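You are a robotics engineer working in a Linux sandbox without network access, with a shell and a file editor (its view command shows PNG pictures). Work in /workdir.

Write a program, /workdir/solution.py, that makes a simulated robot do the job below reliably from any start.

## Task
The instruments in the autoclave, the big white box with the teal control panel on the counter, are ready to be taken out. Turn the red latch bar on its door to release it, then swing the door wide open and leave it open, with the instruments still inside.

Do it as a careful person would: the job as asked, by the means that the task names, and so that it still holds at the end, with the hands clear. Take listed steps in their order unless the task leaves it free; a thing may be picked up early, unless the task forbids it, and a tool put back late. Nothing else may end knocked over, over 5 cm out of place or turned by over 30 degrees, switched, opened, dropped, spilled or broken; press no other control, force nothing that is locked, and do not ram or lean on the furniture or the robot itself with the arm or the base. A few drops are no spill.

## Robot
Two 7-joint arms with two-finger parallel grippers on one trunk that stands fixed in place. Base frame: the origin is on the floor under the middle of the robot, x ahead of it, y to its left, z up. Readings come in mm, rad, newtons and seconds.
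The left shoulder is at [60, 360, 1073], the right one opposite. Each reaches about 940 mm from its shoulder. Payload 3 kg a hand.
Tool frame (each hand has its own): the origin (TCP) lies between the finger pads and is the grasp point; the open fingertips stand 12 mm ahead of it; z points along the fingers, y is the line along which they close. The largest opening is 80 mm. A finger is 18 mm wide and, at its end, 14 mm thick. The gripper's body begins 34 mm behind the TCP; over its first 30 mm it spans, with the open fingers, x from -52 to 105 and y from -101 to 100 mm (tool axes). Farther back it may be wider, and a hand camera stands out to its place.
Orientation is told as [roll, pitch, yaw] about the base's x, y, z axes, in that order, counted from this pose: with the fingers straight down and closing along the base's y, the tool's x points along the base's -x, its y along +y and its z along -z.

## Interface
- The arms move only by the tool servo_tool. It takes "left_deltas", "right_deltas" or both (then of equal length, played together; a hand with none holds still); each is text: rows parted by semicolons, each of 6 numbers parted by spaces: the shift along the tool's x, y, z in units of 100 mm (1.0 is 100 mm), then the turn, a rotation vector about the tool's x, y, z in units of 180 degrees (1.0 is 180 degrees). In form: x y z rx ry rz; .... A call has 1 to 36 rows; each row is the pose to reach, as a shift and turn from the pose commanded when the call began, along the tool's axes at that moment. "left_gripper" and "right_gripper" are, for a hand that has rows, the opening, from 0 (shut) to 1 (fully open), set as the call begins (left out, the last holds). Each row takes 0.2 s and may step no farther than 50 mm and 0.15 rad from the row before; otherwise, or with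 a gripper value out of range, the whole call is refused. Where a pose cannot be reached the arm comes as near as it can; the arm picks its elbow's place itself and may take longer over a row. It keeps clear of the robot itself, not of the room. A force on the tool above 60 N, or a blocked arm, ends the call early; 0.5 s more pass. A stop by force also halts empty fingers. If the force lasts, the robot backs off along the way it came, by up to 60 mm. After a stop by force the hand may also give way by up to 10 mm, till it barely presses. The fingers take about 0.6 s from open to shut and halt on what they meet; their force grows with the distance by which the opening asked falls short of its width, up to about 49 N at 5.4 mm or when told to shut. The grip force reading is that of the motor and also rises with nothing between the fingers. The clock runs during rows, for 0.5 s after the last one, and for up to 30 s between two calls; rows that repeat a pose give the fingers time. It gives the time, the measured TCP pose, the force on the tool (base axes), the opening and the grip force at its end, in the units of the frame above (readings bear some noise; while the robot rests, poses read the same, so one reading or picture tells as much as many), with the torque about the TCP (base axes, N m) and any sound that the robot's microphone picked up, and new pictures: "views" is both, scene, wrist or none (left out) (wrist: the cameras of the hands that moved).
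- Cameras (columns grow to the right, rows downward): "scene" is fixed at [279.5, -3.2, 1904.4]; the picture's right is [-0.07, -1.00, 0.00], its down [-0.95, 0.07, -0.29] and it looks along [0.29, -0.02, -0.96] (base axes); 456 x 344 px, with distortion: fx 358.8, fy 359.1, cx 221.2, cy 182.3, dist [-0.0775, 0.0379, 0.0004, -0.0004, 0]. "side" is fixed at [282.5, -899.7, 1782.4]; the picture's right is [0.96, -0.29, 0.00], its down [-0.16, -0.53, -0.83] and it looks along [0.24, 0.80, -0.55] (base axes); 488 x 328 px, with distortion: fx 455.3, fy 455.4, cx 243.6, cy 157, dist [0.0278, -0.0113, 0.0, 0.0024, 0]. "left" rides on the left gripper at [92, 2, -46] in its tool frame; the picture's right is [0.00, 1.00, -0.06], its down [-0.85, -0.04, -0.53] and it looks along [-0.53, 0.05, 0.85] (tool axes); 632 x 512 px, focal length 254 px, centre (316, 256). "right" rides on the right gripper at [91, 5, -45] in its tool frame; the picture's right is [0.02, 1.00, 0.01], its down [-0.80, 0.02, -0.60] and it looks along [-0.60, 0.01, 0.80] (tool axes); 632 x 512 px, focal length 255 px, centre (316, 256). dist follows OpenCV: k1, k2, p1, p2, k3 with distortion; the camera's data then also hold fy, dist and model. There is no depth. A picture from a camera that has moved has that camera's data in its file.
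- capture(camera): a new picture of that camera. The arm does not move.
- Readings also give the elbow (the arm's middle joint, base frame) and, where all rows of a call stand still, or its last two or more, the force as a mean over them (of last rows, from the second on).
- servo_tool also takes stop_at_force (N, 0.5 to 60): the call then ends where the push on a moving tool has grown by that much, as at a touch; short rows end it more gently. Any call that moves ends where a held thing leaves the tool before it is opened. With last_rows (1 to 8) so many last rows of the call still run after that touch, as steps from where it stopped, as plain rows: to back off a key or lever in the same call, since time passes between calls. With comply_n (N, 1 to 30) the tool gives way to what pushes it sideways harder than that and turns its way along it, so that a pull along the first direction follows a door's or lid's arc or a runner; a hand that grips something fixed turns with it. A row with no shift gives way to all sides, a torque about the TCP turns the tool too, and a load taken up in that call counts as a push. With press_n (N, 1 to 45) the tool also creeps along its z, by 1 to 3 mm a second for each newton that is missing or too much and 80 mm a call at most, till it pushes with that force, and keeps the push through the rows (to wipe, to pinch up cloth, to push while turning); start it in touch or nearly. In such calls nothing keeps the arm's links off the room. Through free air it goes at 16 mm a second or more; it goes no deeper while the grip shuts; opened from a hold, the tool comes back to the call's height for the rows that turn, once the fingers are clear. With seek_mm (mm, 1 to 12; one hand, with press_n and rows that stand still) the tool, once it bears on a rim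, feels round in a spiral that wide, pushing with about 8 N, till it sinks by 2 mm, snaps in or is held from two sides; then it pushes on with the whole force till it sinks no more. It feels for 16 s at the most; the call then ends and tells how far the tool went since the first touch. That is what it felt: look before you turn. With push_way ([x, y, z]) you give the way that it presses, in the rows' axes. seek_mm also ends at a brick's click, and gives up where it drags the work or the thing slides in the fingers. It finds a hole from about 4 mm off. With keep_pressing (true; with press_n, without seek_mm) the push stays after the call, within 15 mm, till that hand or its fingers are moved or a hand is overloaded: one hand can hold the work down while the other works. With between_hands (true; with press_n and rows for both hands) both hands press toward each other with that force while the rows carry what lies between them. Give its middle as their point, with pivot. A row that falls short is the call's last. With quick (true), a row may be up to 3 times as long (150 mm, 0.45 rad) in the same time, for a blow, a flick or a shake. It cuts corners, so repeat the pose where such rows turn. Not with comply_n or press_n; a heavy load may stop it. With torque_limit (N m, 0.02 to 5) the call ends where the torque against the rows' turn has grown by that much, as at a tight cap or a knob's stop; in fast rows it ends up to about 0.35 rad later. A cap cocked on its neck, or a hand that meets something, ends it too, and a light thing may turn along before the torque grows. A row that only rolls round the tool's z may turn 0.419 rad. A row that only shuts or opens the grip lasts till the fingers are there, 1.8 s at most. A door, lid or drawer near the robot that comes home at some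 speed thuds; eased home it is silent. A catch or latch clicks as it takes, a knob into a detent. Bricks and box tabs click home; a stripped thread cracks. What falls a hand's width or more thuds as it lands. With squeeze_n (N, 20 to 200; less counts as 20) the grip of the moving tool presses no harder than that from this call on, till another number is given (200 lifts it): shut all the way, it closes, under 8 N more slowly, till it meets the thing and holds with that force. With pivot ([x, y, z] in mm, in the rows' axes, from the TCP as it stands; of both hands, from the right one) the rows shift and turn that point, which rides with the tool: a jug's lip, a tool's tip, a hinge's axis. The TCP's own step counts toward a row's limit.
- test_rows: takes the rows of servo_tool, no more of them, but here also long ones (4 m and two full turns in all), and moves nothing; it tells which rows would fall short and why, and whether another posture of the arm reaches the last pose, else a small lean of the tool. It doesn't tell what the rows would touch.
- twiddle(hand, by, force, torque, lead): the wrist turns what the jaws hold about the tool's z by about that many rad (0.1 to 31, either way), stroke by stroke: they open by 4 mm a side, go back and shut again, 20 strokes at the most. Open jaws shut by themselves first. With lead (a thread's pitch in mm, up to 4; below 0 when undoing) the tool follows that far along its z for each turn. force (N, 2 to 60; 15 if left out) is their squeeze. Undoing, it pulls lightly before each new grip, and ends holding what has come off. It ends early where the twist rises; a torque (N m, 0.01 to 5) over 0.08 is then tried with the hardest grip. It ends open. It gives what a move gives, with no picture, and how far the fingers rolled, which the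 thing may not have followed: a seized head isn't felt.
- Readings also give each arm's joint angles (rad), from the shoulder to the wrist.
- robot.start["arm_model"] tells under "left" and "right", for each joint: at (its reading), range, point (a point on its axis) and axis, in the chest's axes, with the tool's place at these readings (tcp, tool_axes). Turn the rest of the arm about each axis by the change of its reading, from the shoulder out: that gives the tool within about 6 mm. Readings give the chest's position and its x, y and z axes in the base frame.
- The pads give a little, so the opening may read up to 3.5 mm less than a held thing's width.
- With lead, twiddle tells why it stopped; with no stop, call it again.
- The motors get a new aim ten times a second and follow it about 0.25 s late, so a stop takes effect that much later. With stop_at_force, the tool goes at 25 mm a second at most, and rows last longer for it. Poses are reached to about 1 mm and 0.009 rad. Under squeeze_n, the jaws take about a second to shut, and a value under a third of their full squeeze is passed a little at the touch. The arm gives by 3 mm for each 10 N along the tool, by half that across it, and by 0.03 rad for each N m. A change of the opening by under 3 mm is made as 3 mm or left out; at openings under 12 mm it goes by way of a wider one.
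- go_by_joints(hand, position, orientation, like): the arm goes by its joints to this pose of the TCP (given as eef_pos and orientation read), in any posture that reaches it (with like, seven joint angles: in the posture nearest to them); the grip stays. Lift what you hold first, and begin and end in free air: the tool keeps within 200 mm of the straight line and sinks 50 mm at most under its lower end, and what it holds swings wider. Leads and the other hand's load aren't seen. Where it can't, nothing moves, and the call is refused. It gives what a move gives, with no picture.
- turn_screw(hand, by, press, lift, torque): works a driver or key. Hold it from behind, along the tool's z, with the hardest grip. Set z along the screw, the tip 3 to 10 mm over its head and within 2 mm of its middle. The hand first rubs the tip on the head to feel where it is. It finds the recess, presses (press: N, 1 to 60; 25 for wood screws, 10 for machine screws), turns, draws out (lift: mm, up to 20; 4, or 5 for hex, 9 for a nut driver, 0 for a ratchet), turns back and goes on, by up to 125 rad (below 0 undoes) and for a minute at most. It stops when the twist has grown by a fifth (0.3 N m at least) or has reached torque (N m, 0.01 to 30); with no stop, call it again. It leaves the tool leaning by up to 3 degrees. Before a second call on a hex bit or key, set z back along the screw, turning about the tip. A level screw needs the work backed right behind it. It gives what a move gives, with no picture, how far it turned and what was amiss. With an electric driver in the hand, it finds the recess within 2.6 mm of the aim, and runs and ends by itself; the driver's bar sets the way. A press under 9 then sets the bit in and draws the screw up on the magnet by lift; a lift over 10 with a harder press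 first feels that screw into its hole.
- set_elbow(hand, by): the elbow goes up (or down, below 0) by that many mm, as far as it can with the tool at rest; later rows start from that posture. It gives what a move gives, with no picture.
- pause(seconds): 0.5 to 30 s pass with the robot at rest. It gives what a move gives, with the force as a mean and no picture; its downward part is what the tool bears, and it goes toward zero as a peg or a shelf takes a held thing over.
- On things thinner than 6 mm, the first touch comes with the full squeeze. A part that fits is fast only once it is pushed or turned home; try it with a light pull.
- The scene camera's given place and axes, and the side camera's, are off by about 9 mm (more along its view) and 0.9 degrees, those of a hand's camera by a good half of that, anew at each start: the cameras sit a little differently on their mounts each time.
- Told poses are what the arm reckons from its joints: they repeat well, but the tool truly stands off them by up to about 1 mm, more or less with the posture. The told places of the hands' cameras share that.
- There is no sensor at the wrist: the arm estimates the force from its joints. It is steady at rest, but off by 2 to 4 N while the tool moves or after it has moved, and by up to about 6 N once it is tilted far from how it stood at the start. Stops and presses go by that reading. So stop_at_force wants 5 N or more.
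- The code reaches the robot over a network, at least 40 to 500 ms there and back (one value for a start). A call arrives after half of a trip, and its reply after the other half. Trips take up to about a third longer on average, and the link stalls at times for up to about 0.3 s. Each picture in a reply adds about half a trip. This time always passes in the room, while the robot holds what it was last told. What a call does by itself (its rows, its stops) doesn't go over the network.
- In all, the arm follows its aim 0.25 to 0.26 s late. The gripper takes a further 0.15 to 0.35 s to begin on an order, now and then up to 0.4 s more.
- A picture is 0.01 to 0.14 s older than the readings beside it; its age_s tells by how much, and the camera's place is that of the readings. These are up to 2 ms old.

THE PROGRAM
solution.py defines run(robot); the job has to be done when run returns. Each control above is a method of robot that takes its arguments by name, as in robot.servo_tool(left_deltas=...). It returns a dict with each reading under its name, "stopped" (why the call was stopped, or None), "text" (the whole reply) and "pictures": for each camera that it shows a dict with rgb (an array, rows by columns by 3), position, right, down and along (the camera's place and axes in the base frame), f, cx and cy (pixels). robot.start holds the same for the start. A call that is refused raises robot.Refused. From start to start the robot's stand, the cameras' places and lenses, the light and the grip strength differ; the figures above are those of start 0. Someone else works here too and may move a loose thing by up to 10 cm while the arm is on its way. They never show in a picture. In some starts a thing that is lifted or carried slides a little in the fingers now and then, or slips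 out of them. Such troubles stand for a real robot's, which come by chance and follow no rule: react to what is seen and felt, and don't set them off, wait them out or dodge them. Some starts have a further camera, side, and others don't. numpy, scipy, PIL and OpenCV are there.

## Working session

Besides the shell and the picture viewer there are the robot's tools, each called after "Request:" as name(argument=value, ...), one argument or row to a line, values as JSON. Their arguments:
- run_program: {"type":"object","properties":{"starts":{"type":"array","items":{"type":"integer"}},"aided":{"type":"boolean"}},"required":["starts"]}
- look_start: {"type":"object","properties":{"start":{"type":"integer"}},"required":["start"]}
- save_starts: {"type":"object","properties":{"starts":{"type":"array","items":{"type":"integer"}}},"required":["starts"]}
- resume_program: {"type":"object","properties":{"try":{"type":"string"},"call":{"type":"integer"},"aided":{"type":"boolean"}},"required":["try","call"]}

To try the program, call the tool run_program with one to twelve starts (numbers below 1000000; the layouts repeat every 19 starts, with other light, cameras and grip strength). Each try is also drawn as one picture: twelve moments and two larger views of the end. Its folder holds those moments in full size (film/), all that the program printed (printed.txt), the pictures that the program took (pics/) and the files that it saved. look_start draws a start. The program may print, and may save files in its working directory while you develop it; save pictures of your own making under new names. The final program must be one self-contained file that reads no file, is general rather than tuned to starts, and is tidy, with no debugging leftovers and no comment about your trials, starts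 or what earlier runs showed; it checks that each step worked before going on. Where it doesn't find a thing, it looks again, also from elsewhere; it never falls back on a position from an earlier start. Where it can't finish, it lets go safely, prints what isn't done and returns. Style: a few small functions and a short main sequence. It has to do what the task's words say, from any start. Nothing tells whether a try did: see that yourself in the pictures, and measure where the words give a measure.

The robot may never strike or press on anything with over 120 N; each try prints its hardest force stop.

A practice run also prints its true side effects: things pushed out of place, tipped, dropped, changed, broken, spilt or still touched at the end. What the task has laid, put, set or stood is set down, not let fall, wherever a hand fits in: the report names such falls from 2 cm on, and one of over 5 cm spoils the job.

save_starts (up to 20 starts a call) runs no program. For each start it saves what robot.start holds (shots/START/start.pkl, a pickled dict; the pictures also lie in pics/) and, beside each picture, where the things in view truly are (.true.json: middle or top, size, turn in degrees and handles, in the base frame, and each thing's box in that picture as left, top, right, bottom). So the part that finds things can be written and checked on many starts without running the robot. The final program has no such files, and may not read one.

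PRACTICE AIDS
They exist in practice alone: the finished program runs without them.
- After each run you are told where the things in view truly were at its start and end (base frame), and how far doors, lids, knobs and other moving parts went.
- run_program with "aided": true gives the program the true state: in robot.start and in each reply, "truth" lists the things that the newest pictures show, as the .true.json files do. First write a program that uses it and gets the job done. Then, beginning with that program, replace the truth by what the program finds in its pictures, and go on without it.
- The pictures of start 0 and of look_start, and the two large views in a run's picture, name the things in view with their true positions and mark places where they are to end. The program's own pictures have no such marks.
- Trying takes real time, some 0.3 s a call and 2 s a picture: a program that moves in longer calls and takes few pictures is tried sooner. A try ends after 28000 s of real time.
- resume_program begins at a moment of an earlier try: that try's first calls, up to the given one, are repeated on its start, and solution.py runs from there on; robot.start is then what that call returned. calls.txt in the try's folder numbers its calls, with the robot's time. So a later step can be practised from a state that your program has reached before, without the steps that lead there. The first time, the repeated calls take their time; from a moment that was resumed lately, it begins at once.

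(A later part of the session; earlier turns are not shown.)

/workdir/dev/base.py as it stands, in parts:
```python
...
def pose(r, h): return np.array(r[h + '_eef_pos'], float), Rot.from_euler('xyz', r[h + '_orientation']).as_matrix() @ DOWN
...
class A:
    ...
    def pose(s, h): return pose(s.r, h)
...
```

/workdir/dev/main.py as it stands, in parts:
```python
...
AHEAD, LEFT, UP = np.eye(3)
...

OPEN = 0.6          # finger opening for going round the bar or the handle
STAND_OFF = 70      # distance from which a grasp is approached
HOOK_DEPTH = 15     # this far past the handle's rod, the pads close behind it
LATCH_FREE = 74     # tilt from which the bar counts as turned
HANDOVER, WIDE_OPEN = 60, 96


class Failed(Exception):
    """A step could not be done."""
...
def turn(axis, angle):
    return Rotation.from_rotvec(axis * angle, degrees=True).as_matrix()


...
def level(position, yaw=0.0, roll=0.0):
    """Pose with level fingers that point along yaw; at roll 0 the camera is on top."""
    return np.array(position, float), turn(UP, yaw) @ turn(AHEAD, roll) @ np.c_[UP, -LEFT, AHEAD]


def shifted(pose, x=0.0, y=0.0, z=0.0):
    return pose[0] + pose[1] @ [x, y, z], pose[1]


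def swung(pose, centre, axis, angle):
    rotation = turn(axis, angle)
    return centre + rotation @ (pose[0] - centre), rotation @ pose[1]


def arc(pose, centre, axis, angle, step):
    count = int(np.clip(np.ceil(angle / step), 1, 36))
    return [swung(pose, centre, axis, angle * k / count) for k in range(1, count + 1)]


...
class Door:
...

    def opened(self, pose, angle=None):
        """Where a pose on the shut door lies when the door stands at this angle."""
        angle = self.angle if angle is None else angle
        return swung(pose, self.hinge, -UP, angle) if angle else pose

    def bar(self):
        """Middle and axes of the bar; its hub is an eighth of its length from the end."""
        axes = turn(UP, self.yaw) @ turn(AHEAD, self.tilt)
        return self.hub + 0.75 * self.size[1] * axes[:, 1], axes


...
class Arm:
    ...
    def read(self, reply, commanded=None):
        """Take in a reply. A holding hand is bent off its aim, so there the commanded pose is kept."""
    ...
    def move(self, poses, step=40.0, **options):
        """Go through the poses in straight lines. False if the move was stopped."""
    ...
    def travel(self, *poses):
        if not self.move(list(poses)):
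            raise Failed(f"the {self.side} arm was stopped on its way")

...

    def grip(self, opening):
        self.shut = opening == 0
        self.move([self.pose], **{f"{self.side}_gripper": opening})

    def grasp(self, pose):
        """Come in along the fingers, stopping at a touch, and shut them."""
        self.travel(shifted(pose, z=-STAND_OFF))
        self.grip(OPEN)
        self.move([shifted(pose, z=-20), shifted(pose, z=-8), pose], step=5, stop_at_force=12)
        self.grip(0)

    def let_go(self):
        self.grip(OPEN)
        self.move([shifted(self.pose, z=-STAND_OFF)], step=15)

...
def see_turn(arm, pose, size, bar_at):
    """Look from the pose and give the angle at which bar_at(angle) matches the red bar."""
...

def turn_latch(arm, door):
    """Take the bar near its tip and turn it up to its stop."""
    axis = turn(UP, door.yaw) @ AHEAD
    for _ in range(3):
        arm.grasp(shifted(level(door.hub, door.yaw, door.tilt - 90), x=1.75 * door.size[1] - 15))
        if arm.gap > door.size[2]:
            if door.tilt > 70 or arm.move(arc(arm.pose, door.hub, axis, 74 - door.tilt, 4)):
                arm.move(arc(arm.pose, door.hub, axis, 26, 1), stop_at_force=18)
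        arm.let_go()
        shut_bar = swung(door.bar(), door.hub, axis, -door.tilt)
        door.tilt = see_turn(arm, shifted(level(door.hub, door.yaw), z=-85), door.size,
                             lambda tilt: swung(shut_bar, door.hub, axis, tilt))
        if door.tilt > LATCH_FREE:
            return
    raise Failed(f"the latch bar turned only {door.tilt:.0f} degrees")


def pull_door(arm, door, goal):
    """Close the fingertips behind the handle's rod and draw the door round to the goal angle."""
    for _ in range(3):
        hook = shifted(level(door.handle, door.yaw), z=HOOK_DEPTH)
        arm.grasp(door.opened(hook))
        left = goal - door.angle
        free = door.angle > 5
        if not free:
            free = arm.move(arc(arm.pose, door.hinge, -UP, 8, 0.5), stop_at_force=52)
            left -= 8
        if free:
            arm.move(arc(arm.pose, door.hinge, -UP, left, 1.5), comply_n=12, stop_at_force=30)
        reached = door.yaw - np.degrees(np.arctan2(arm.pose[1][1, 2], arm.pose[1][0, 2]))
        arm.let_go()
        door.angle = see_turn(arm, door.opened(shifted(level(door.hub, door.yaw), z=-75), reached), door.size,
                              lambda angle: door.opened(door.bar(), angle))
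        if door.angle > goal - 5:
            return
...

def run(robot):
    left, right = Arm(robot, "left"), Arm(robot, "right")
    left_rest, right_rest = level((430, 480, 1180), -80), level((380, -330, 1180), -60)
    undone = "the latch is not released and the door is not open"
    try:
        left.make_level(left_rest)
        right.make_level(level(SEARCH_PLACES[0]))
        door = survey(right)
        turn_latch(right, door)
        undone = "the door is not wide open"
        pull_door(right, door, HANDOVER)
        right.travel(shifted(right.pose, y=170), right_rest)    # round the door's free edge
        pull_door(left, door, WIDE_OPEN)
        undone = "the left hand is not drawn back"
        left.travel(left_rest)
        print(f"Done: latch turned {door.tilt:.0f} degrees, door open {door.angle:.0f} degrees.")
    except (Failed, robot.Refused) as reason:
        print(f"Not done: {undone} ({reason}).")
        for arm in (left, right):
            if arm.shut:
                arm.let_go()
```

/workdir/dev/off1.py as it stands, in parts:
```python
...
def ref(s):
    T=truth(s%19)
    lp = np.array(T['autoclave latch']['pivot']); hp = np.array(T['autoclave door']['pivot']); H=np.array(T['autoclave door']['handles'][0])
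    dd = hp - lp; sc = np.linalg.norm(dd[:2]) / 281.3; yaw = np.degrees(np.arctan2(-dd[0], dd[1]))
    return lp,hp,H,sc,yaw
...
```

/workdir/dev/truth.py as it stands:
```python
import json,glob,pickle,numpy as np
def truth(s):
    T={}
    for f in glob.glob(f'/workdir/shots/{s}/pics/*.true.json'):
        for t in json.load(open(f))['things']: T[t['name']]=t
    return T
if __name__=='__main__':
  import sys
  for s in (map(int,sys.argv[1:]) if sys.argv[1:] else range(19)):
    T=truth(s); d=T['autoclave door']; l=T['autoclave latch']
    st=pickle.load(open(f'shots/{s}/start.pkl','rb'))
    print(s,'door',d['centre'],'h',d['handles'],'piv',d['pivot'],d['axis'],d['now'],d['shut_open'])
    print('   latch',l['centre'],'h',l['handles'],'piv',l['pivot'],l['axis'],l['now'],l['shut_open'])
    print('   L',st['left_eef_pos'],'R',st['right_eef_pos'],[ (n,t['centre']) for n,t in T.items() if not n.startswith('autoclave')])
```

View /workdir/runs/010_start9/film.png

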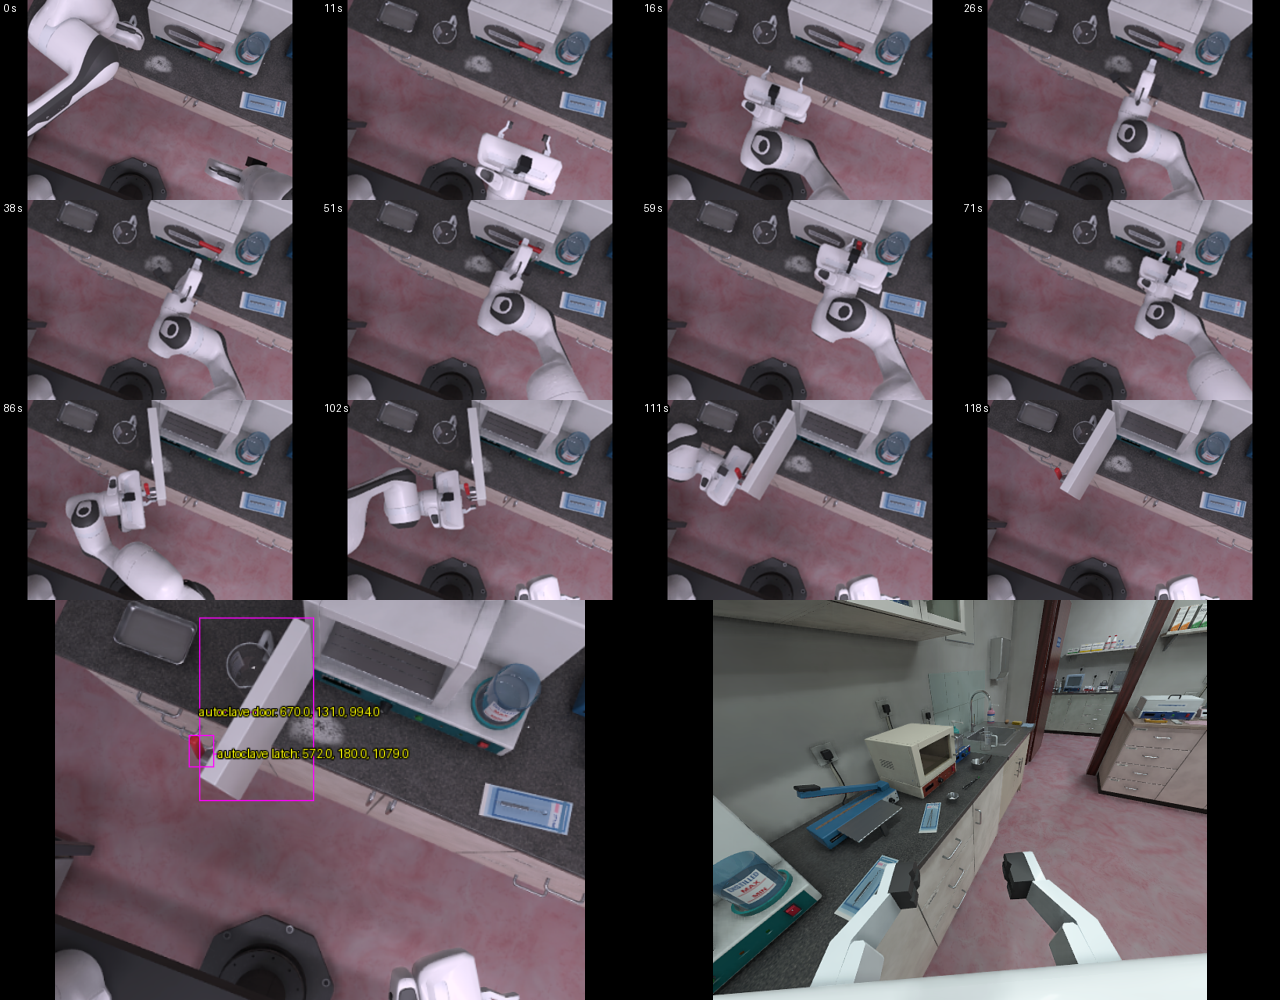

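```bash
cd /workdir/runs; cut -c1-150 010_start9/calls.txt | sed -n 15,28p; for s in 10 23 27; do echo == $s; grep -A200 SURVEY 010_start$s/log.txt | grep -v -E 'travel|let_go ' | sed -e 's/ q \[[^]]*\]//' | cut -c1-200; done
```

```text
15 22.7 s servo_tool
16 22.8 s capture
17 26.2 s servo_tool
18 26.3 s capture
19 27.9 s servo_tool
20 29.1 s servo_tool
21 33.0 s servo_tool
22 34.2 s servo_tool
23 35.5 s servo_tool
24 36.5 s servo_tool
25 38.1 s servo_tool
26 41.1 s servo_tool
27 41.3 s capture
28 44.5 s servo_tool
== 10
SURVEY {'hub': [815.0, -181.3, 1205.9], 'yaw': -3.9, 'tilt': -0.1, 'size': [7.2, 41.9, 7.9, 4.8], 'hinge': [864.6, 95.7, 1134.6], 'handle': [808.2, -189.9, 1094.7], 'angle': 0.0} [-4.  -2.4  4.4  0.  
R turn_latch/grasp/grip n1 t 30.9 [749.0, -118.8, 1205.9] yaw -3.8 F [-5, 0, -3] gap 48.0 
R turn_latch/grasp n16 t 34.9 [819.2, -122.6, 1205.5] yaw -3.8 F [-3, 0, -1] gap 48.0 
R turn_latch/grasp/grip n1 t 36.7 [819.2, -122.8, 1205.5] yaw -3.8 F [0, 0, -1] gap 16.9 
R turn_latch n19 t 41.3 [816.6, -160.4, 1260.5] yaw -3.7 F [-5, 9, -28] gap 18.0 
R turn_latch n26 t 46.5 [815.4, -171.2, 1265.2] yaw -3.7 F [-4, 3, -25] gap 20.7 stopped in row 22 (right hand): the force on the tool changed by as much as was asked
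R turn_latch/let_go/grip n1 t 48.3 [814.9, -171.4, 1266.2] yaw -4.0 F [-5, -1, -2] gap 48.1 
SEEN 80.0
R pull_door/grasp/grip n1 t 54.1 [753.4, -186.3, 1094.6] yaw -3.9 F [-5, -1, -2] gap 48.1 
R pull_door/grasp n15 t 57.9 [822.6, -191.3, 1094.0] yaw -3.9 F [-5, 0, -3] gap 48.1 
R pull_door/grasp/grip n1 t 59.5 [823.1, -191.8, 1094.5] yaw -3.8 F [-4, -2, -3] gap 0.0 
R pull_door n16 t 63.4 [783.8, -183.3, 1094.6] yaw -11.8 F [-4, 0, -4] gap 0.0 
R pull_door n35 t 74.7 [595.8, -10.9, 1094.5] yaw -64.2 F [-3, -2, -2] gap 0.0 
R pull_door/let_go/grip n1 t 76.7 [595.9, -11.1, 1094.4] yaw -64.1 F [-3, -2, -2] gap 47.9 
SEEN 60.0
L pull_door/grasp/grip n1 t 88.6 [564.9, 51.2, 1092.5] yaw -63.8 F [-3, 1, 0] gap 48.0 
L pull_door/grasp n16 t 92.6 [596.3, -11.8, 1094.6] yaw -63.8 F [-2, 0, -1] gap 48.0 
L pull_door/grasp/grip n1 t 94.3 [596.1, -12.0, 1095.0] yaw -63.9 F [-2, 1, -2] gap 0.0 
L pull_door n24 t 102.3 [584.4, 166.4, 1094.4] yaw -99.8 F [-4, -2, -2] gap 0.0 
L pull_door/let_go/grip n1 t 103.9 [584.0, 166.7, 1094.4] yaw -99.8 F [-4, -1, -2] gap 47.7 
SEEN 96.3
== 23
SURVEY {'hub': [791.5, -174.5, 1088.3], 'yaw': -2.3, 'tilt': 0.3, 'size': [6.4, 37.3, 7.1, 4.5], 'hinge': [834.5, 73.9, 1024.8], 'handle': [783.5, -181.7, 989.3], 'angle': 0.0} [ 4.8 -3.5 -6.6 -0.1 -0
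R turn_latch/grasp/grip n1 t 32.9 [723.5, -121.4, 1088.5] yaw -2.7 F [-1, 0, 2] gap 47.9 
R turn_latch/grasp n16 t 37.0 [793.3, -123.8, 1088.6] yaw -2.2 F [-2, -1, 2] gap 47.9 
R turn_latch/grasp/grip n1 t 38.5 [793.7, -124.2, 1088.4] yaw -2.2 F [-1, -2, 2] gap 15.0 
R turn_latch n19 t 43.1 [791.6, -159.0, 1135.3] yaw -2.7 F [-4, 5, -8] gap 15.0 
R turn_latch n26 t 47.7 [791.3, -165.9, 1137.5] yaw -2.8 F [3, 7, -3] gap 16.8 stopped in row 19 (right hand): the force on the tool changed by as much as was asked
R turn_latch/let_go/grip n1 t 49.6 [791.3, -165.9, 1137.9] yaw -3.1 F [-2, 3, 3] gap 48.3 
SEEN 79.9
R pull_door/grasp/grip n1 t 56.0 [728.1, -180.2, 989.4] yaw -2.4 F [-2, 0, 2] gap 48.3 
R pull_door/grasp n16 t 60.1 [798.8, -182.3, 989.1] yaw -2.3 F [-3, 0, 3] gap 48.3 
R pull_door/grasp/grip n1 t 61.8 [798.7, -182.5, 989.4] yaw -2.3 F [-3, 0, 3] gap 0.0 
R pull_door n16 t 65.8 [763.3, -174.6, 989.0] yaw -10.5 F [-1, 0, 4] gap 0.0 
R pull_door n35 t 76.1 [594.5, -22.9, 988.0] yaw -62.3 F [-2, 2, 2] gap 0.0 
R pull_door/let_go/grip n1 t 77.8 [594.8, -22.9, 988.2] yaw -62.3 F [-2, 2, 2] gap 48.6 
SEEN 60.6
L pull_door/grasp/grip n1 t 90.3 [561.3, 41.9, 988.5] yaw -63.2 F [0, 1, 0] gap 47.9 
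L pull_door/grasp n16 t 94.4 [593.5, -21.0, 989.2] yaw -62.7 F [0, 2, -1] gap 47.9 
L pull_door/grasp/grip n1 t 95.8 [593.5, -20.8, 989.2] yaw -62.7 F [0, 2, -1] gap 0.0 
L pull_door n24 t 103.1 [583.4, 136.2, 990.7] yaw -98.1 F [-1, 2, -2] gap 0.0 
L pull_door/let_go/grip n1 t 104.7 [583.4, 136.1, 990.6] yaw -98.2 F [-1, 2, -2] gap 47.9 
SEEN 94.8
== 27
SURVEY {'hub': [772.7, -63.3, 1090.4], 'yaw': 3.4, 'tilt': 0.5, 'size': [6.9, 38.3, 7.1, 4.6], 'hinge': [787.4, 192.8, 1025.2], 'handle': [771.2, -71.6, 988.8], 'angle': 0.0} [ -1.1   5.1 -15.2  -0.4 
R turn_latch/grasp/grip n1 t 31.6 [699.5, -15.8, 1090.2] yaw 3.6 F [2, 0, 2] gap 48.0 
R turn_latch/grasp n16 t 35.6 [770.1, -11.7, 1091.5] yaw 3.6 F [1, -1, 1] gap 48.0 
R turn_latch/grasp/grip n1 t 37.5 [769.7, -11.7, 1090.0] yaw 3.2 F [1, -2, 0] gap 15.3 
R turn_latch n19 t 42.0 [770.8, -47.7, 1138.5] yaw 2.7 F [0, 4, -10] gap 15.3 
R turn_latch n26 t 46.7 [770.6, -53.8, 1141.8] yaw 2.9 F [4, 3, -7] gap 17.5 stopped in row 20 (right hand): the force on the tool changed by as much as was asked
R turn_latch/let_go/grip n1 t 48.5 [770.7, -53.9, 1142.3] yaw 3.1 F [3, -2, 1] gap 47.9 
SEEN 79.9
R pull_door/grasp/grip n1 t 54.5 [715.7, -74.6, 988.1] yaw 3.5 F [2, -2, 2] gap 47.9 
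R pull_door/grasp n16 t 58.4 [786.0, -70.2, 989.4] yaw 3.4 F [2, -2, 0] gap 47.9 
R pull_door/grasp/grip n1 t 60.0 [786.1, -70.4, 989.0] yaw 3.5 F [2, -2, 1] gap 0.0 
R pull_door n16 t 63.9 [750.1, -67.8, 989.3] yaw -4.2 F [5, -1, 1] gap 0.0 
R pull_door n35 t 74.2 [558.5, 61.2, 988.9] yaw -56.3 F [3, -2, 2] gap 0.0 
R pull_door/let_go/grip n1 t 75.5 [558.5, 61.5, 989.1] yaw -56.2 F [3, -2, 2] gap 48.4 
SEEN 59.6
L pull_door/grasp/grip n1 t 89.1 [520.8, 118.2, 988.8] yaw -56.2 F [-3, -2, -2] gap 48.0 
L pull_door/grasp n15 t 92.9 [558.8, 60.5, 988.7] yaw -56.3 F [-3, -1, -2] gap 48.0 
L pull_door/grasp/grip n1 t 95.0 [558.9, 60.8, 988.8] yaw -56.2 F [-3, -2, -2] gap 0.0 
L pull_door n25 t 102.5 [524.7, 222.4, 989.5] yaw -92.5 F [-1, -2, -1] gap 0.0 
L pull_door/let_go/grip n1 t 103.8 [524.5, 222.3, 989.5] yaw -92.5 F [-1, -2, -1] gap 47.7 
SEEN 97.4
```

```bash
cd /workdir; cat dev/main.py dev/debug_tail.py > solution.py; cat >> solution.py <<'EOF'

def _run(robot):
    a = Arm(robot, "right")
    p = a.pose
    def show(tag, ok): print(tag, 'ok' if ok else 'STOP', a.gap)
    for dy in (0, -2, 2):
      for name in ('plain', 'squeeze', 'staged', 'comply'):
        q = shifted(p, y=dy)
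        a.shut = False
        a.move([q], right_gripper=0.6, squeeze_n=200); a.move([q])
        a.shut = True
        if name == 'plain': ok = a.move([q], right_gripper=0)
        if name == 'squeeze': ok = a.move([q], right_gripper=0, squeeze_n=20)
        if name == 'staged':
            a.move([q], right_gripper=0.3); ok = a.move([q], right_gripper=0, squeeze_n=20)
        if name == 'comply': ok = a.move([q]*8, right_gripper=0, squeeze_n=20, comply_n=6)
        show('%d %s' % (dy, name), ok)
        if name != 'plain': show('   full', a.move([a.pose], right_gripper=0, squeeze_n=200))
    a.let_go()
EOF
```

```text
(no output)
```

Request:
resume_program(
  try="010_start9",
  call=21,
)

```text
start 9: the program ran to its end; ended at 102 s after 50 calls; force stops 1, the hardest at 62 N; side effects: none; picture: runs/011_start9/film.png
truly, at the start (base frame, mm): autoclave door middle [817.0, -18.0, 994.0], turned to 0.0 degrees (shut 0.0, open 100.0); distilled-water jug middle [791.0, 206.0, 868.0], turned 176.0 degrees; autoclave latch middle [780.0, -106.0, 1062.0], turned to -0.0 degrees (shut 0.0, open 80.0); autoclave programme dial middle [803.0, -54.0, 852.0], turned to -30.0 degrees (shut -30.0, open 30.0); autoclave start key middle [805.0, -122.0, 855.0], slid to -0.0 (shut 0.0, open 3.0); clean instrument tray middle [797.0, 441.0, 819.0], turned 90.0 degrees
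truly, at the end (base frame, mm): autoclave door middle [817.0, -18.0, 994.0], turned to 0.0 degrees (shut 0.0, open 100.0); autoclave latch middle [780.0, -106.0, 1063.0], turned to 1.1 degrees (shut 0.0, open 80.0); autoclave programme dial middle [803.0, -54.0, 852.0], turned to -30.0 degrees (shut -30.0, open 30.0); autoclave start key middle [805.0, -122.0, 855.0], slid to -0.0 (shut 0.0, open 3.0); autoclave tank middle [872.0, -249.0, 937.0], turned -93.0 degrees; autoclave switch middle [798.0, -255.0, 855.0], turned to -9.0 degrees (shut -9.0, open 9.0); autoclave middle [981.0, -101.0, 1002.0], turned -93.0 degrees; distilled-water jug middle [791.0, 206.0, 868.0], turned 176.0 degrees; steam vent valve middle [1008.0, -242.0, 1137.0], turned to 0.0 degrees (shut 0.0, open 90.0); curette pouch middle [719.0, -386.0, 813.0], turned -173.0 degrees
truly, parts that move: autoclave door turns from 0 (shut) to 100 (open) degrees: 0 at the start, 0 to 0 on the way, 0 at the end; autoclave latch turns from 0 (shut) to 80 (open) degrees: -0 at the start, -0 to 1.9 on the way, 1.1 at the end; autoclave programme dial turns from -30 (shut) to 30 (open) degrees: -30 at the start, -30 to -30 on the way, -30 at the end; autoclave start key slides from 0 (shut) to 3 (open) mm: -0 at the start, -0 to -0 on the way, -0 at the end; autoclave switch turns from -9 (shut) to 9 (open) degrees: -9 at the start, -9 to -9 on the way, -9 at the end; steam vent valve turns from 0 (shut) to 90 (open) degrees: 0 at the start, 0 to 0 on the way, 0 at the end
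0 plain STOP 14.7
0 squeeze ok 32.7
   full ok 14.7
0 staged ok 15.0
   full ok 14.7
0 comply ok 21.0
   full ok 14.7
-2 plain ok 14.7
-2 squeeze ok 35.7
   full ok 14.7
-2 staged ok 15.0
   full ok 14.7
-2 comply ok 21.0
   full ok 14.7
2 plain ok 14.7
2 squeeze ok 32.7
   full ok 14.7
2 staged ok 15.0
   full ok 14.7
2 comply ok 20.7
   full ok 14.7
seen None pictures 0
```

```bash
cd /workdir; python3 - <<'EOF'
import re
s=open('dev/main.py').read()
def rep(a,b):
    global s
    assert s.count(a)==1,a
    s=s.replace(a,b)
rep('''OPEN = 0.6          # finger opening for going round the bar or the handle
STAND_OFF = 70      # distance from which a grasp is approached
HOOK_DEPTH = 15     # this far past the handle's rod, the pads close behind it
LATCH_FREE = 74     # tilt from which the bar counts as turned
HANDOVER, WIDE_OPEN = 60, 96
''','''OPEN, NARROW = 0.6, 0.3     # finger openings round the bar or the handle
STAND_OFF = 70              # distance from which a grasp is approached
HOOK_DEPTHS = (17, 21, 25)  # this far past the handle's rod, the pads close behind it; deeper at each attempt
LATCH_FREE = 74             # tilt from which the bar counts as turned
AJAR, HANDOVER, WIDE_OPEN = 8, 60, 97
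''')
rep('''    def grip(self, opening):
        self.shut = opening == 0
        self.move([self.pose], **{f"{self.side}_gripper": opening})

    def grasp(self, pose):
        """Come in along the fingers, stopping at a touch, and shut them."""
        self.travel(shifted(pose, z=-STAND_OFF))
        self.grip(OPEN)
        self.move([shifted(pose, z=-20), shifted(pose, z=-8), pose], step=5, stop_at_force=12)
        self.grip(0)
''','''    def grip(self, opening, squeeze=200):
        self.shut = opening == 0
        self.move([self.pose] * 3, squeeze_n=squeeze, **{f"{self.side}_gripper": opening})

    def grasp(self, pose):
        """Come in along the fingers, stopping at a touch; shut them softly, then firmly."""
        self.travel(shifted(pose, z=-STAND_OFF))
        self.grip(OPEN)
        self.move([shifted(pose, z=-20), shifted(pose, z=-8), pose], step=5, stop_at_force=12)
        self.grip(NARROW)
        self.grip(0, squeeze=20)
        self.grip(0)
''')
a=s.index('def turn_latch'); b=s.index('def run(robot)')
s=s[:a]+'''def turn_latch(arm, door):
    """Take the bar near its tip and turn it up to its stop."""
    axis = turn(UP, door.yaw) @ AHEAD
    level_bar = swung(door.bar(), door.hub, axis, -door.tilt)
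    for _ in range(3):
        arm.grasp(shifted(level(door.hub, door.yaw, door.tilt - 90), x=1.75 * door.size[1] - 15))
        holding = arm.gap > door.size[2]
        if holding and arm.move(arc(arm.pose, door.hub, axis, LATCH_FREE - door.tilt, 4)):
            arm.move(arc(arm.pose, door.hub, axis, 20, 1), stop_at_force=18)
        arm.let_go()
        door.tilt = see_turn(arm, shifted(level(door.hub, door.yaw), z=-85), door.size,
                             lambda tilt: swung(level_bar, door.hub, axis, tilt))
        if door.tilt > LATCH_FREE:
            return
    raise Failed(f"the latch bar turned only {door.tilt:.0f} degrees")


def pull_door(arm, door, goal):
    """Close the fingertips behind the handle's rod and draw the door round to the goal angle."""
    for depth in HOOK_DEPTHS:
        sealed = door.angle < AJAR / 2
        arm.grasp(door.opened(shifted(level(door.handle, door.yaw), z=depth), 0 if sealed else door.angle))
        if not sealed or arm.move(arc(arm.pose, door.hinge, -UP, AJAR, 0.5), stop_at_force=52):
            swing = arc(arm.pose, door.hinge, -UP, goal - door.angle_facing(arm.pose), 1.5)
            arm.move(swing, comply_n=12, stop_at_force=30)
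        arm.let_go()
        before_bar = door.opened(shifted(level(door.hub, door.yaw), z=-75), door.angle_facing(arm.pose))
        door.angle = see_turn(arm, before_bar, door.size, lambda angle: door.opened(door.bar(), angle))
        if door.angle > goal - 8:
            return
    raise Failed(f"the door opened only {door.angle:.0f} degrees")


'''+s[b:]
rep('''    def opened(self, pose, angle=None):
        """Where a pose on the shut door lies when the door stands at this angle."""
        angle = self.angle if angle is None else angle
        return swung(pose, self.hinge, -UP, angle) if angle else pose
''','''    def opened(self, pose, angle):
        """Where a pose on the shut door lies when the door stands at this angle."""
        return swung(pose, self.hinge, -UP, angle)

    def angle_facing(self, pose):
        """The angle at which the door stands square to the fingers of this pose."""
        return self.yaw - np.degrees(np.arctan2(pose[1][1, 2], pose[1][0, 2]))
''')
open('dev/main.py','w').write(s)
EOF
cat dev/main.py dev/debug_tail.py > solution.py; python3 -c "import ast;ast.parse(open('/workdir/solution.py').read())"; cd dev; python3 - <<'EOF'
from off1 import *
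for s in range(19):
    lp,hp,H,sc,yaw=ref(s); print(s,lp,'%.3f %.1f'%(sc,yaw))
EOF
```

```text
0 [ 761.0 -138.0 1196.0] 1.000 -2.4
1 [ 821.0  -71.0 1059.0] 0.884 3.9
2 [ 831.0  -74.0 1190.0] 0.985 4.8
3 [ 791.0  -89.0 1066.0] 0.896 0.5
4 [ 817.0 -175.0 1088.0] 0.891 -3.7
5 [ 829.0  -26.0 1110.0] 0.915 6.2
6 [ 768.0 -116.0 1083.0] 0.890 -3.2
7 [ 803.0 -108.0 1186.0] 0.992 1.6
8 [ 799.0  -62.0 1089.0] 0.911 1.8
9 [ 798.0 -124.0 1062.0] 0.876 -2.8
10 [ 844.0 -183.0 1206.0] 0.998 -4.3
11 [ 809.0  -56.0 1178.0] 0.988 5.0
12 [ 841.0 -113.0 1210.0] 1.000 2.0
13 [ 787.0 -111.0 1206.0] 1.002 4.5
14 [ 836.0 -119.0 1062.0] 0.885 -0.5
15 [ 823.0  -61.0 1063.0] 0.890 3.4
16 [ 784.0  -62.0 1089.0] 0.910 4.9
17 [ 827.0  -65.0 1167.0] 0.976 4.0
18 [ 783.0  -93.0 1218.0] 1.014 5.4
```

Request:
run_program(
  starts=[0,1,2,3,5,6,7,9],
)

```text
start 0: the program ran to its end; ended at 114 s after 55 calls; force stops 0; side effects: none; picture: runs/012_start0/film.png
truly, at the start (base frame, mm): autoclave door middle [782.0, -17.0, 1119.0], turned to 0.0 degrees (shut 0.0, open 100.0); autoclave latch middle [740.0, -118.0, 1196.0], turned to -0.0 degrees (shut 0.0, open 80.0); distilled-water jug middle [807.0, 297.0, 971.0], turned 139.0 degrees; autoclave switch middle [761.0, -287.0, 960.0], turned to -9.0 degrees (shut -9.0, open 9.0); autoclave tank middle [846.0, -280.0, 1053.0], turned -93.0 degrees; curette pouch middle [647.0, -443.0, 913.0], turned 180.0 degrees; autoclave start key middle [769.0, -136.0, 960.0], slid to -0.0 (shut 0.0, open 3.0); autoclave programme dial middle [766.0, -58.0, 956.0], turned to -30.0 degrees (shut -30.0, open 30.0)
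truly, at the end (base frame, mm): autoclave door middle [614.0, 149.0, 1119.0], turned to 95.2 degrees (shut 0.0, open 100.0); autoclave latch middle [501.0, 202.0, 1215.0], turned to 80.0 degrees (shut 0.0, open 80.0); curette pouch middle [647.0, -443.0, 913.0], turned 180.0 degrees; clean instrument tray middle [748.0, 558.0, 919.0], turned 132.0 degrees; autoclave switch middle [761.0, -287.0, 960.0], turned to -9.0 degrees (shut -9.0, open 9.0)
truly, parts that move: autoclave door turns from 0 (shut) to 100 (open) degrees: 0 at the start, 0 to 95.2 on the way, 95.2 at the end; autoclave latch turns from 0 (shut) to 80 (open) degrees: -0 at the start, -0 to 80 on the way, 80 at the end; autoclave switch turns from -9 (shut) to 9 (open) degrees: -9 at the start, -9 to -9 on the way, -9 at the end; autoclave start key slides from 0 (shut) to 3 (open) mm: -0 at the start, -0 to -0 on the way, -0 at the end; autoclave programme dial turns from -30 (shut) to 30 (open) degrees: -30 at the start, -30 to -30 on the way, -30 at the end; steam vent valve turns from 0 (shut) to 90 (open) degrees: 0 at the start, 0 to 0 on the way, 0 at the end
Done: latch turned 80 degrees, door open 95 degrees.
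seen [79.8, 59.9, 94.7] pictures 10

start 1: the program ran to its end; ended at 110 s after 55 calls; force stops 0; side effects: none; picture: runs/012_start1/film.png
truly, at the start (base frame, mm): autoclave door middle [827.0, 37.0, 991.0], turned to 0.0 degrees (shut 0.0, open 100.0); autoclave latch middle [800.0, -56.0, 1059.0], turned to -0.0 degrees (shut 0.0, open 80.0); autoclave tank middle [910.0, -188.0, 932.0], turned -86.0 degrees; autoclave switch middle [836.0, -203.0, 850.0], turned to -9.0 degrees (shut -9.0, open 9.0); autoclave start key middle [828.0, -69.0, 850.0], slid to -0.0 (shut 0.0, open 3.0); autoclave programme dial middle [817.0, 0.0, 847.0], turned to -30.0 degrees (shut -30.0, open 30.0); curette pouch middle [767.0, -387.0, 808.0], turned 176.0 degrees; steam vent valve middle [1045.0, -164.0, 1135.0], turned to 0.0 degrees (shut 0.0, open 90.0); distilled-water jug middle [881.0, 289.0, 864.0], turned 96.0 degrees
truly, at the end (base frame, mm): autoclave door middle [662.0, 170.0, 991.0], turned to 96.7 degrees (shut 0.0, open 100.0); autoclave latch middle [559.0, 208.0, 1076.0], turned to 80.0 degrees (shut 0.0, open 80.0)
truly, parts that move: autoclave door turns from 0 (shut) to 100 (open) degrees: 0 at the start, 0 to 96.7 on the way, 96.7 at the end; autoclave latch turns from 0 (shut) to 80 (open) degrees: -0 at the start, -0 to 80 on the way, 80 at the end; autoclave switch turns from -9 (shut) to 9 (open) degrees: -9 at the start, -9 to -9 on the way, -9 at the end; autoclave start key slides from 0 (shut) to 3 (open) mm: -0 at the start, -0 to -0 on the way, -0 at the end; autoclave programme dial turns from -30 (shut) to 30 (open) degrees: -30 at the start, -30 to -30 on the way, -30 at the end; steam vent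 valve turns from 0 (shut) to 90 (open) degrees: 0 at the start, 0 to 0 on the way, 0 at the end; ultraviolet cabinet switch turns from -9 (shut) to 9 (open) degrees: -9 at the start, -9 to -9 on the way, -9 at the end; distiller switch turns from -9 (shut) to 9 (open) degrees: -9 at the start, -9 to -9 on the way, -9 at the end
Done: latch turned 80 degrees, door open 96 degrees.
seen [79.8, 59.1, 96.0] pictures 10

start 2: the program ran to its end; ended at 135 s after 55 calls; force stops 0; side effects: none; picture: runs/012_start2/film.png
truly, at the start (base frame, mm): autoclave door middle [836.0, 47.0, 1114.0], turned to 0.0 degrees (shut 0.0, open 100.0); distilled-water jug middle [836.0, 337.0, 973.0], turned 117.0 degrees; autoclave latch middle [808.0, -57.0, 1190.0], turned to -0.0 degrees (shut 0.0, open 80.0)
truly, at the end (base frame, mm): autoclave door middle [651.0, 192.0, 1114.0], turned to 96.5 degrees (shut 0.0, open 100.0); autoclave latch middle [535.0, 233.0, 1209.0], turned to 80.0 degrees (shut 0.0, open 80.0); clean instrument tray middle [758.0, 516.0, 916.0], turned 114.0 degrees
truly, parts that move: autoclave door turns from 0 (shut) to 100 (open) degrees: 0 at the start, 0 to 96.5 on the way, 96.5 at the end; autoclave latch turns from 0 (shut) to 80 (open) degrees: -0 at the start, -0 to 80 on the way, 80 at the end; autoclave start key slides from 0 (shut) to 3 (open) mm: -0 at the start, -0 to -0 on the way, -0 at the end; autoclave switch turns from -9 (shut) to 9 (open) degrees: -9 at the start, -9 to -9 on the way, -9 at the end; autoclave programme dial turns from -30 (shut) to 30 (open) degrees: -30 at the start, -30 to -30 on the way, -30 at the end; steam vent valve turns from 0 (shut) to 90 (open) degrees: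 0 at the start, 0 to 0 on the way, 0 at the end
Done: latch turned 80 degrees, door open 97 degrees.
seen [80.2, 59.2, 96.6] pictures 10

start 3: the program ran to its end; ended at 114 s after 55 calls; force stops 0; side effects: none; picture: runs/012_start3/film.png
truly, at the start (base frame, mm): autoclave door middle [804.0, 21.0, 997.0], turned to 0.0 degrees (shut 0.0, open 100.0); autoclave latch middle [771.0, -72.0, 1066.0], turned to -0.0 degrees (shut 0.0, open 80.0); curette pouch middle [745.0, -397.0, 812.0], turned 165.0 degrees; autoclave switch middle [798.0, -223.0, 855.0], turned to -9.0 degrees (shut -9.0, open 9.0); autoclave tank middle [874.0, -212.0, 938.0], turned -90.0 degrees; distilled-water jug middle [858.0, 255.0, 868.0], turned 142.0 degrees; autoclave programme dial middle [792.0, -17.0, 851.0], turned to -30.0 degrees (shut -30.0, open 30.0); autoclave start key middle [798.0, -87.0, 854.0], slid to -0.0 (shut 0.0, open 3.0); steam vent valve middle [1012.0, -197.0, 1143.0], turned to 0.0 degrees (shut 0.0, open 90.0); forceps pouch middle [712.0, -629.0, 812.0], turned 178.0 degrees
truly, at the end (base frame, mm): autoclave door middle [646.0, 162.0, 997.0], turned to 95.4 degrees (shut 0.0, open 100.0); autoclave latch middle [542.0, 204.0, 1083.0], turned to 80.0 degrees (shut 0.0, open 80.0)
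truly, parts that move: autoclave door turns from 0 (shut) to 100 (open) degrees: 0 at the start, 0 to 95.4 on the way, 95.4 at the end; autoclave latch turns from 0 (shut) to 80 (open) degrees: -0 at the start, -0 to 80 on the way, 80 at the end; autoclave switch turns from -9 (shut) to 9 (open) degrees: -9 at the start, -9 to -9 on the way, -9 at the end; autoclave programme dial turns from -30 (shut) to 30 (open) degrees: -30 at the start, -30 to -30 on the way, -30 at the end; autoclave start key slides from 0 (shut) to 3 (open) mm: -0 at the start, -0 to -0 on the way, -0 at the end; steam vent valve turns from 0 (shut) to 90 (open) degrees: 0 at the start, 0 to 0 on the way, 0 at the end; ultraviolet cabinet switch turns from -9 (shut) to 9 (open) degrees: -9 at the start, -9 to -9 on the way, -9 at the end; distiller switch turns from -9 (shut) to 9 (open) degrees: -9 at the start, -9 to -9 on the way, -9 at the end
Done: latch turned 80 degrees, door open 95 degrees.
seen [80.0, 59.1, 95.2] pictures 10

start 5: the program ran to its end; ended at 111 s after 55 calls; force stops 0; side effects: none; picture: runs/012_start5/film.png
truly, at the start (base frame, mm): autoclave door middle [831.0, 87.0, 1039.0], turned to 0.0 degrees (shut 0.0, open 100.0); distilled-water jug middle [770.0, 342.0, 906.0], turned 119.0 degrees; autoclave latch middle [807.0, -11.0, 1110.0], turned to -0.0 degrees (shut 0.0, open 80.0); clean instrument tray middle [734.0, 576.0, 856.0], turned 72.0 degrees; ultraviolet cabinet timer middle [942.0, 435.0, 1422.0], turned to -60.0 degrees (shut -60.0, open 60.0); curette pouch middle [772.0, -301.0, 850.0], turned -168.0 degrees; autoclave programme dial middle [822.0, 47.0, 890.0], turned to -30.0 degrees (shut -30.0, open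 30.0); ultraviolet cabinet switch middle [965.0, 270.0, 1426.0], turned to -9.0 degrees (shut -9.0, open 9.0); distiller switch middle [901.0, 540.0, 891.0], turned to -9.0 degrees (shut -9.0, open 9.0)
truly, at the end (base frame, mm): autoclave door middle [655.0, 217.0, 1039.0], turned to 96.7 degrees (shut 0.0, open 100.0); autoclave latch middle [546.0, 252.0, 1127.0], turned to 80.0 degrees (shut 0.0, open 80.0)
truly, parts that move: autoclave door turns from 0 (shut) to 100 (open) degrees: 0 at the start, 0 to 96.7 on the way, 96.7 at the end; autoclave latch turns from 0 (shut) to 80 (open) degrees: -0 at the start, -0 to 80 on the way, 80 at the end; ultraviolet cabinet timer turns from -60 (shut) to 60 (open) degrees: -60 at the start, -60 to -60 on the way, -60 at the end; autoclave programme dial turns from -30 (shut) to 30 (open) degrees: -30 at the start, -30 to -30 on the way, -30 at the end; ultraviolet cabinet switch turns from -9 (shut) to 9 (open) degrees: -9 at the start, -9 to -9 on the way, -9 at the end; distiller switch turns from -9 (shut) to 9 (open) degrees: -9 at the start, -9 to -9 on the way, -9 at the end; autoclave start key slides from 0 (shut) to 3 (open) mm: -0 at the start, -0 to -0 on the way, -0 at the end; autoclave switch turns from -9 (shut) to 9 (open) degrees: -9 at the start, -9 to -9 on the way, -9 at the end
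Done: latch turned 80 degrees, door open 96 degrees.
seen [80.1, 59.9, 96.3] pictures 10

start 6: the program ran to its end; ended at 117 s after 55 calls; force stops 0; side effects: none; picture: runs/012_start6/film.png
truly, at the start (base frame, mm): autoclave door middle [788.0, -8.0, 1015.0], turned to 0.0 degrees (shut 0.0, open 100.0); autoclave latch middle [749.0, -98.0, 1083.0], turned to -0.0 degrees (shut 0.0, open 80.0); autoclave tank middle [843.0, -243.0, 956.0], turned -93.0 degrees; autoclave switch middle [767.0, -249.0, 873.0], turned to -9.0 degrees (shut -9.0, open 9.0); curette pouch middle [695.0, -386.0, 831.0], turned -171.0 degrees; distilled-water jug middle [789.0, 282.0, 881.0], turned 101.0 degrees; autoclave start key middle [775.0, -115.0, 873.0], slid to -0.0 (shut 0.0, open 3.0)
truly, at the end (base frame, mm): autoclave door middle [640.0, 144.0, 1015.0], turned to 96.6 degrees (shut 0.0, open 100.0); autoclave latch middle [541.0, 195.0, 1101.0], turned to 80.0 degrees (shut 0.0, open 80.0)
truly, parts that move: autoclave door turns from 0 (shut) to 100 (open) degrees: 0 at the start, 0 to 96.6 on the way, 96.6 at the end; autoclave latch turns from 0 (shut) to 80 (open) degrees: -0 at the start, -0 to 80 on the way, 80 at the end; autoclave switch turns from -9 (shut) to 9 (open) degrees: -9 at the start, -9 to -9 on the way, -9 at the end; autoclave start key slides from 0 (shut) to 3 (open) mm: -0 at the start, -0 to -0 on the way, -0 at the end; autoclave programme dial turns from -30 (shut) to 30 (open) degrees: -30 at the start, -30 to -30 on the way, -30 at the end; steam vent valve turns from 0 (shut) to 90 (open) degrees: 0 at the start, 0 to 0 on the way, 0 at the end; ultraviolet cabinet switch turns from -9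 (shut) to 9 (open) degrees: -9 at the start, -9 to -9 on the way, -9 at the end; distiller switch turns from -9 (shut) to 9 (open) degrees: -9 at the start, -9 to -9 on the way, -9 at the end
Done: latch turned 80 degrees, door open 97 degrees.
seen [79.7, 59.5, 96.6] pictures 10

start 7: the program ran to its end; ended at 137 s after 66 calls; force stops 1, the hardest at 60 N; side effects: none; picture: runs/012_start7/film.png
truly, at the start (base frame, mm): autoclave door middle [815.0, 14.0, 1109.0], turned to 0.0 degrees (shut 0.0, open 100.0); autoclave latch middle [781.0, -89.0, 1186.0], turned to -0.0 degrees (shut 0.0, open 80.0); autoclave switch middle [815.0, -255.0, 952.0], turned to -9.0 degrees (shut -9.0, open 9.0); distilled-water jug middle [767.0, 233.0, 964.0], turned 68.0 degrees; autoclave tank middle [898.0, -242.0, 1044.0], turned -88.0 degrees; autoclave start key middle [811.0, -105.0, 951.0], slid to -0.0 (shut 0.0, open 3.0); curette pouch middle [734.0, -389.0, 905.0], turned 175.0 degrees; autoclave programme dial middle [802.0, -28.0, 948.0], turned to -30.0 degrees (shut -30.0, open 30.0)
truly, at the end (base frame, mm): autoclave door middle [636.0, 170.0, 1109.0], turned to 96.8 degrees (shut 0.0, open 100.0); autoclave latch middle [522.0, 217.0, 1205.0], turned to 80.0 degrees (shut 0.0, open 80.0); clean instrument tray middle [746.0, 474.0, 912.0], turned 142.0 degrees
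truly, parts that move: autoclave door turns from 0 (shut) to 100 (open) degrees: 0 at the start, 0 to 96.8 on the way, 96.8 at the end; autoclave latch turns from 0 (shut) to 80 (open) degrees: -0 at the start, -0 to 80 on the way, 80 at the end; autoclave switch turns from -9 (shut) to 9 (open) degrees: -9 at the start, -9 to -9 on the way, -9 at the end; autoclave start key slides from 0 (shut) to 3 (open) mm: -0 at the start, -0 to -0 on the way, -0 at the end; autoclave programme dial turns from -30 (shut) to 30 (open) degrees: -30 at the start, -30 to -30 on the way, -30 at the end; steam vent valve turns from 0 (shut) to 90 (open) degrees: 0 at the start, 0 to 0 on the way, 0 at the end
Done: latch turned 80 degrees, door open 96 degrees.
seen [80.0, 2.6, 61.1, 95.7] pictures 11

start 9: the program ran to its end; ended at 116 s after 55 calls; force stops 0; side effects: none; picture: runs/012_start9/film.png
truly, at the start (base frame, mm): autoclave door middle [817.0, -18.0, 994.0], turned to 0.0 degrees (shut 0.0, open 100.0); distilled-water jug middle [791.0, 206.0, 868.0], turned 176.0 degrees; autoclave latch middle [780.0, -106.0, 1062.0], turned to -0.0 degrees (shut 0.0, open 80.0); autoclave programme dial middle [803.0, -54.0, 852.0], turned to -30.0 degrees (shut -30.0, open 30.0); autoclave start key middle [805.0, -122.0, 855.0], slid to -0.0 (shut 0.0, open 3.0); clean instrument tray middle [797.0, 441.0, 819.0], turned 90.0 degrees
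truly, at the end (base frame, mm): autoclave door middle [670.0, 134.0, 994.0], turned to 97.7 degrees (shut 0.0, open 100.0); autoclave latch middle [574.0, 186.0, 1079.0], turned to 80.0 degrees (shut 0.0, open 80.0)
truly, parts that move: autoclave door turns from 0 (shut) to 100 (open) degrees: 0 at the start, 0 to 97.7 on the way, 97.7 at the end; autoclave latch turns from 0 (shut) to 80 (open) degrees: -0 at the start, -0 to 80 on the way, 80 at the end; autoclave programme dial turns from -30 (shut) to 30 (open) degrees: -30 at the start, -30 to -30 on the way, -30 at the end; autoclave start key slides from 0 (shut) to 3 (open) mm: -0 at the start, -0 to -0 on the way, -0 at the end; autoclave switch turns from -9 (shut) to 9 (open) degrees: -9 at the start, -9 to -9 on the way, -9 at the end; steam vent valve turns from 0 (shut) to 90 (open) degrees: 0 at the start, 0 to 0 on the way, 0 at the end; distiller switch turns from -9 (shut) to 9 (open) degrees: -9 at the start, -9 to -9 on the way, -9 at the end; distiller start key slides from 0 (shut) to 3 (open) mm: -0 at the start, -0 to -0 on the way, -0 at the end
Done: latch turned 80 degrees, door open 97 degrees.
seen [80.3, 60.3, 97.2] pictures 10
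```

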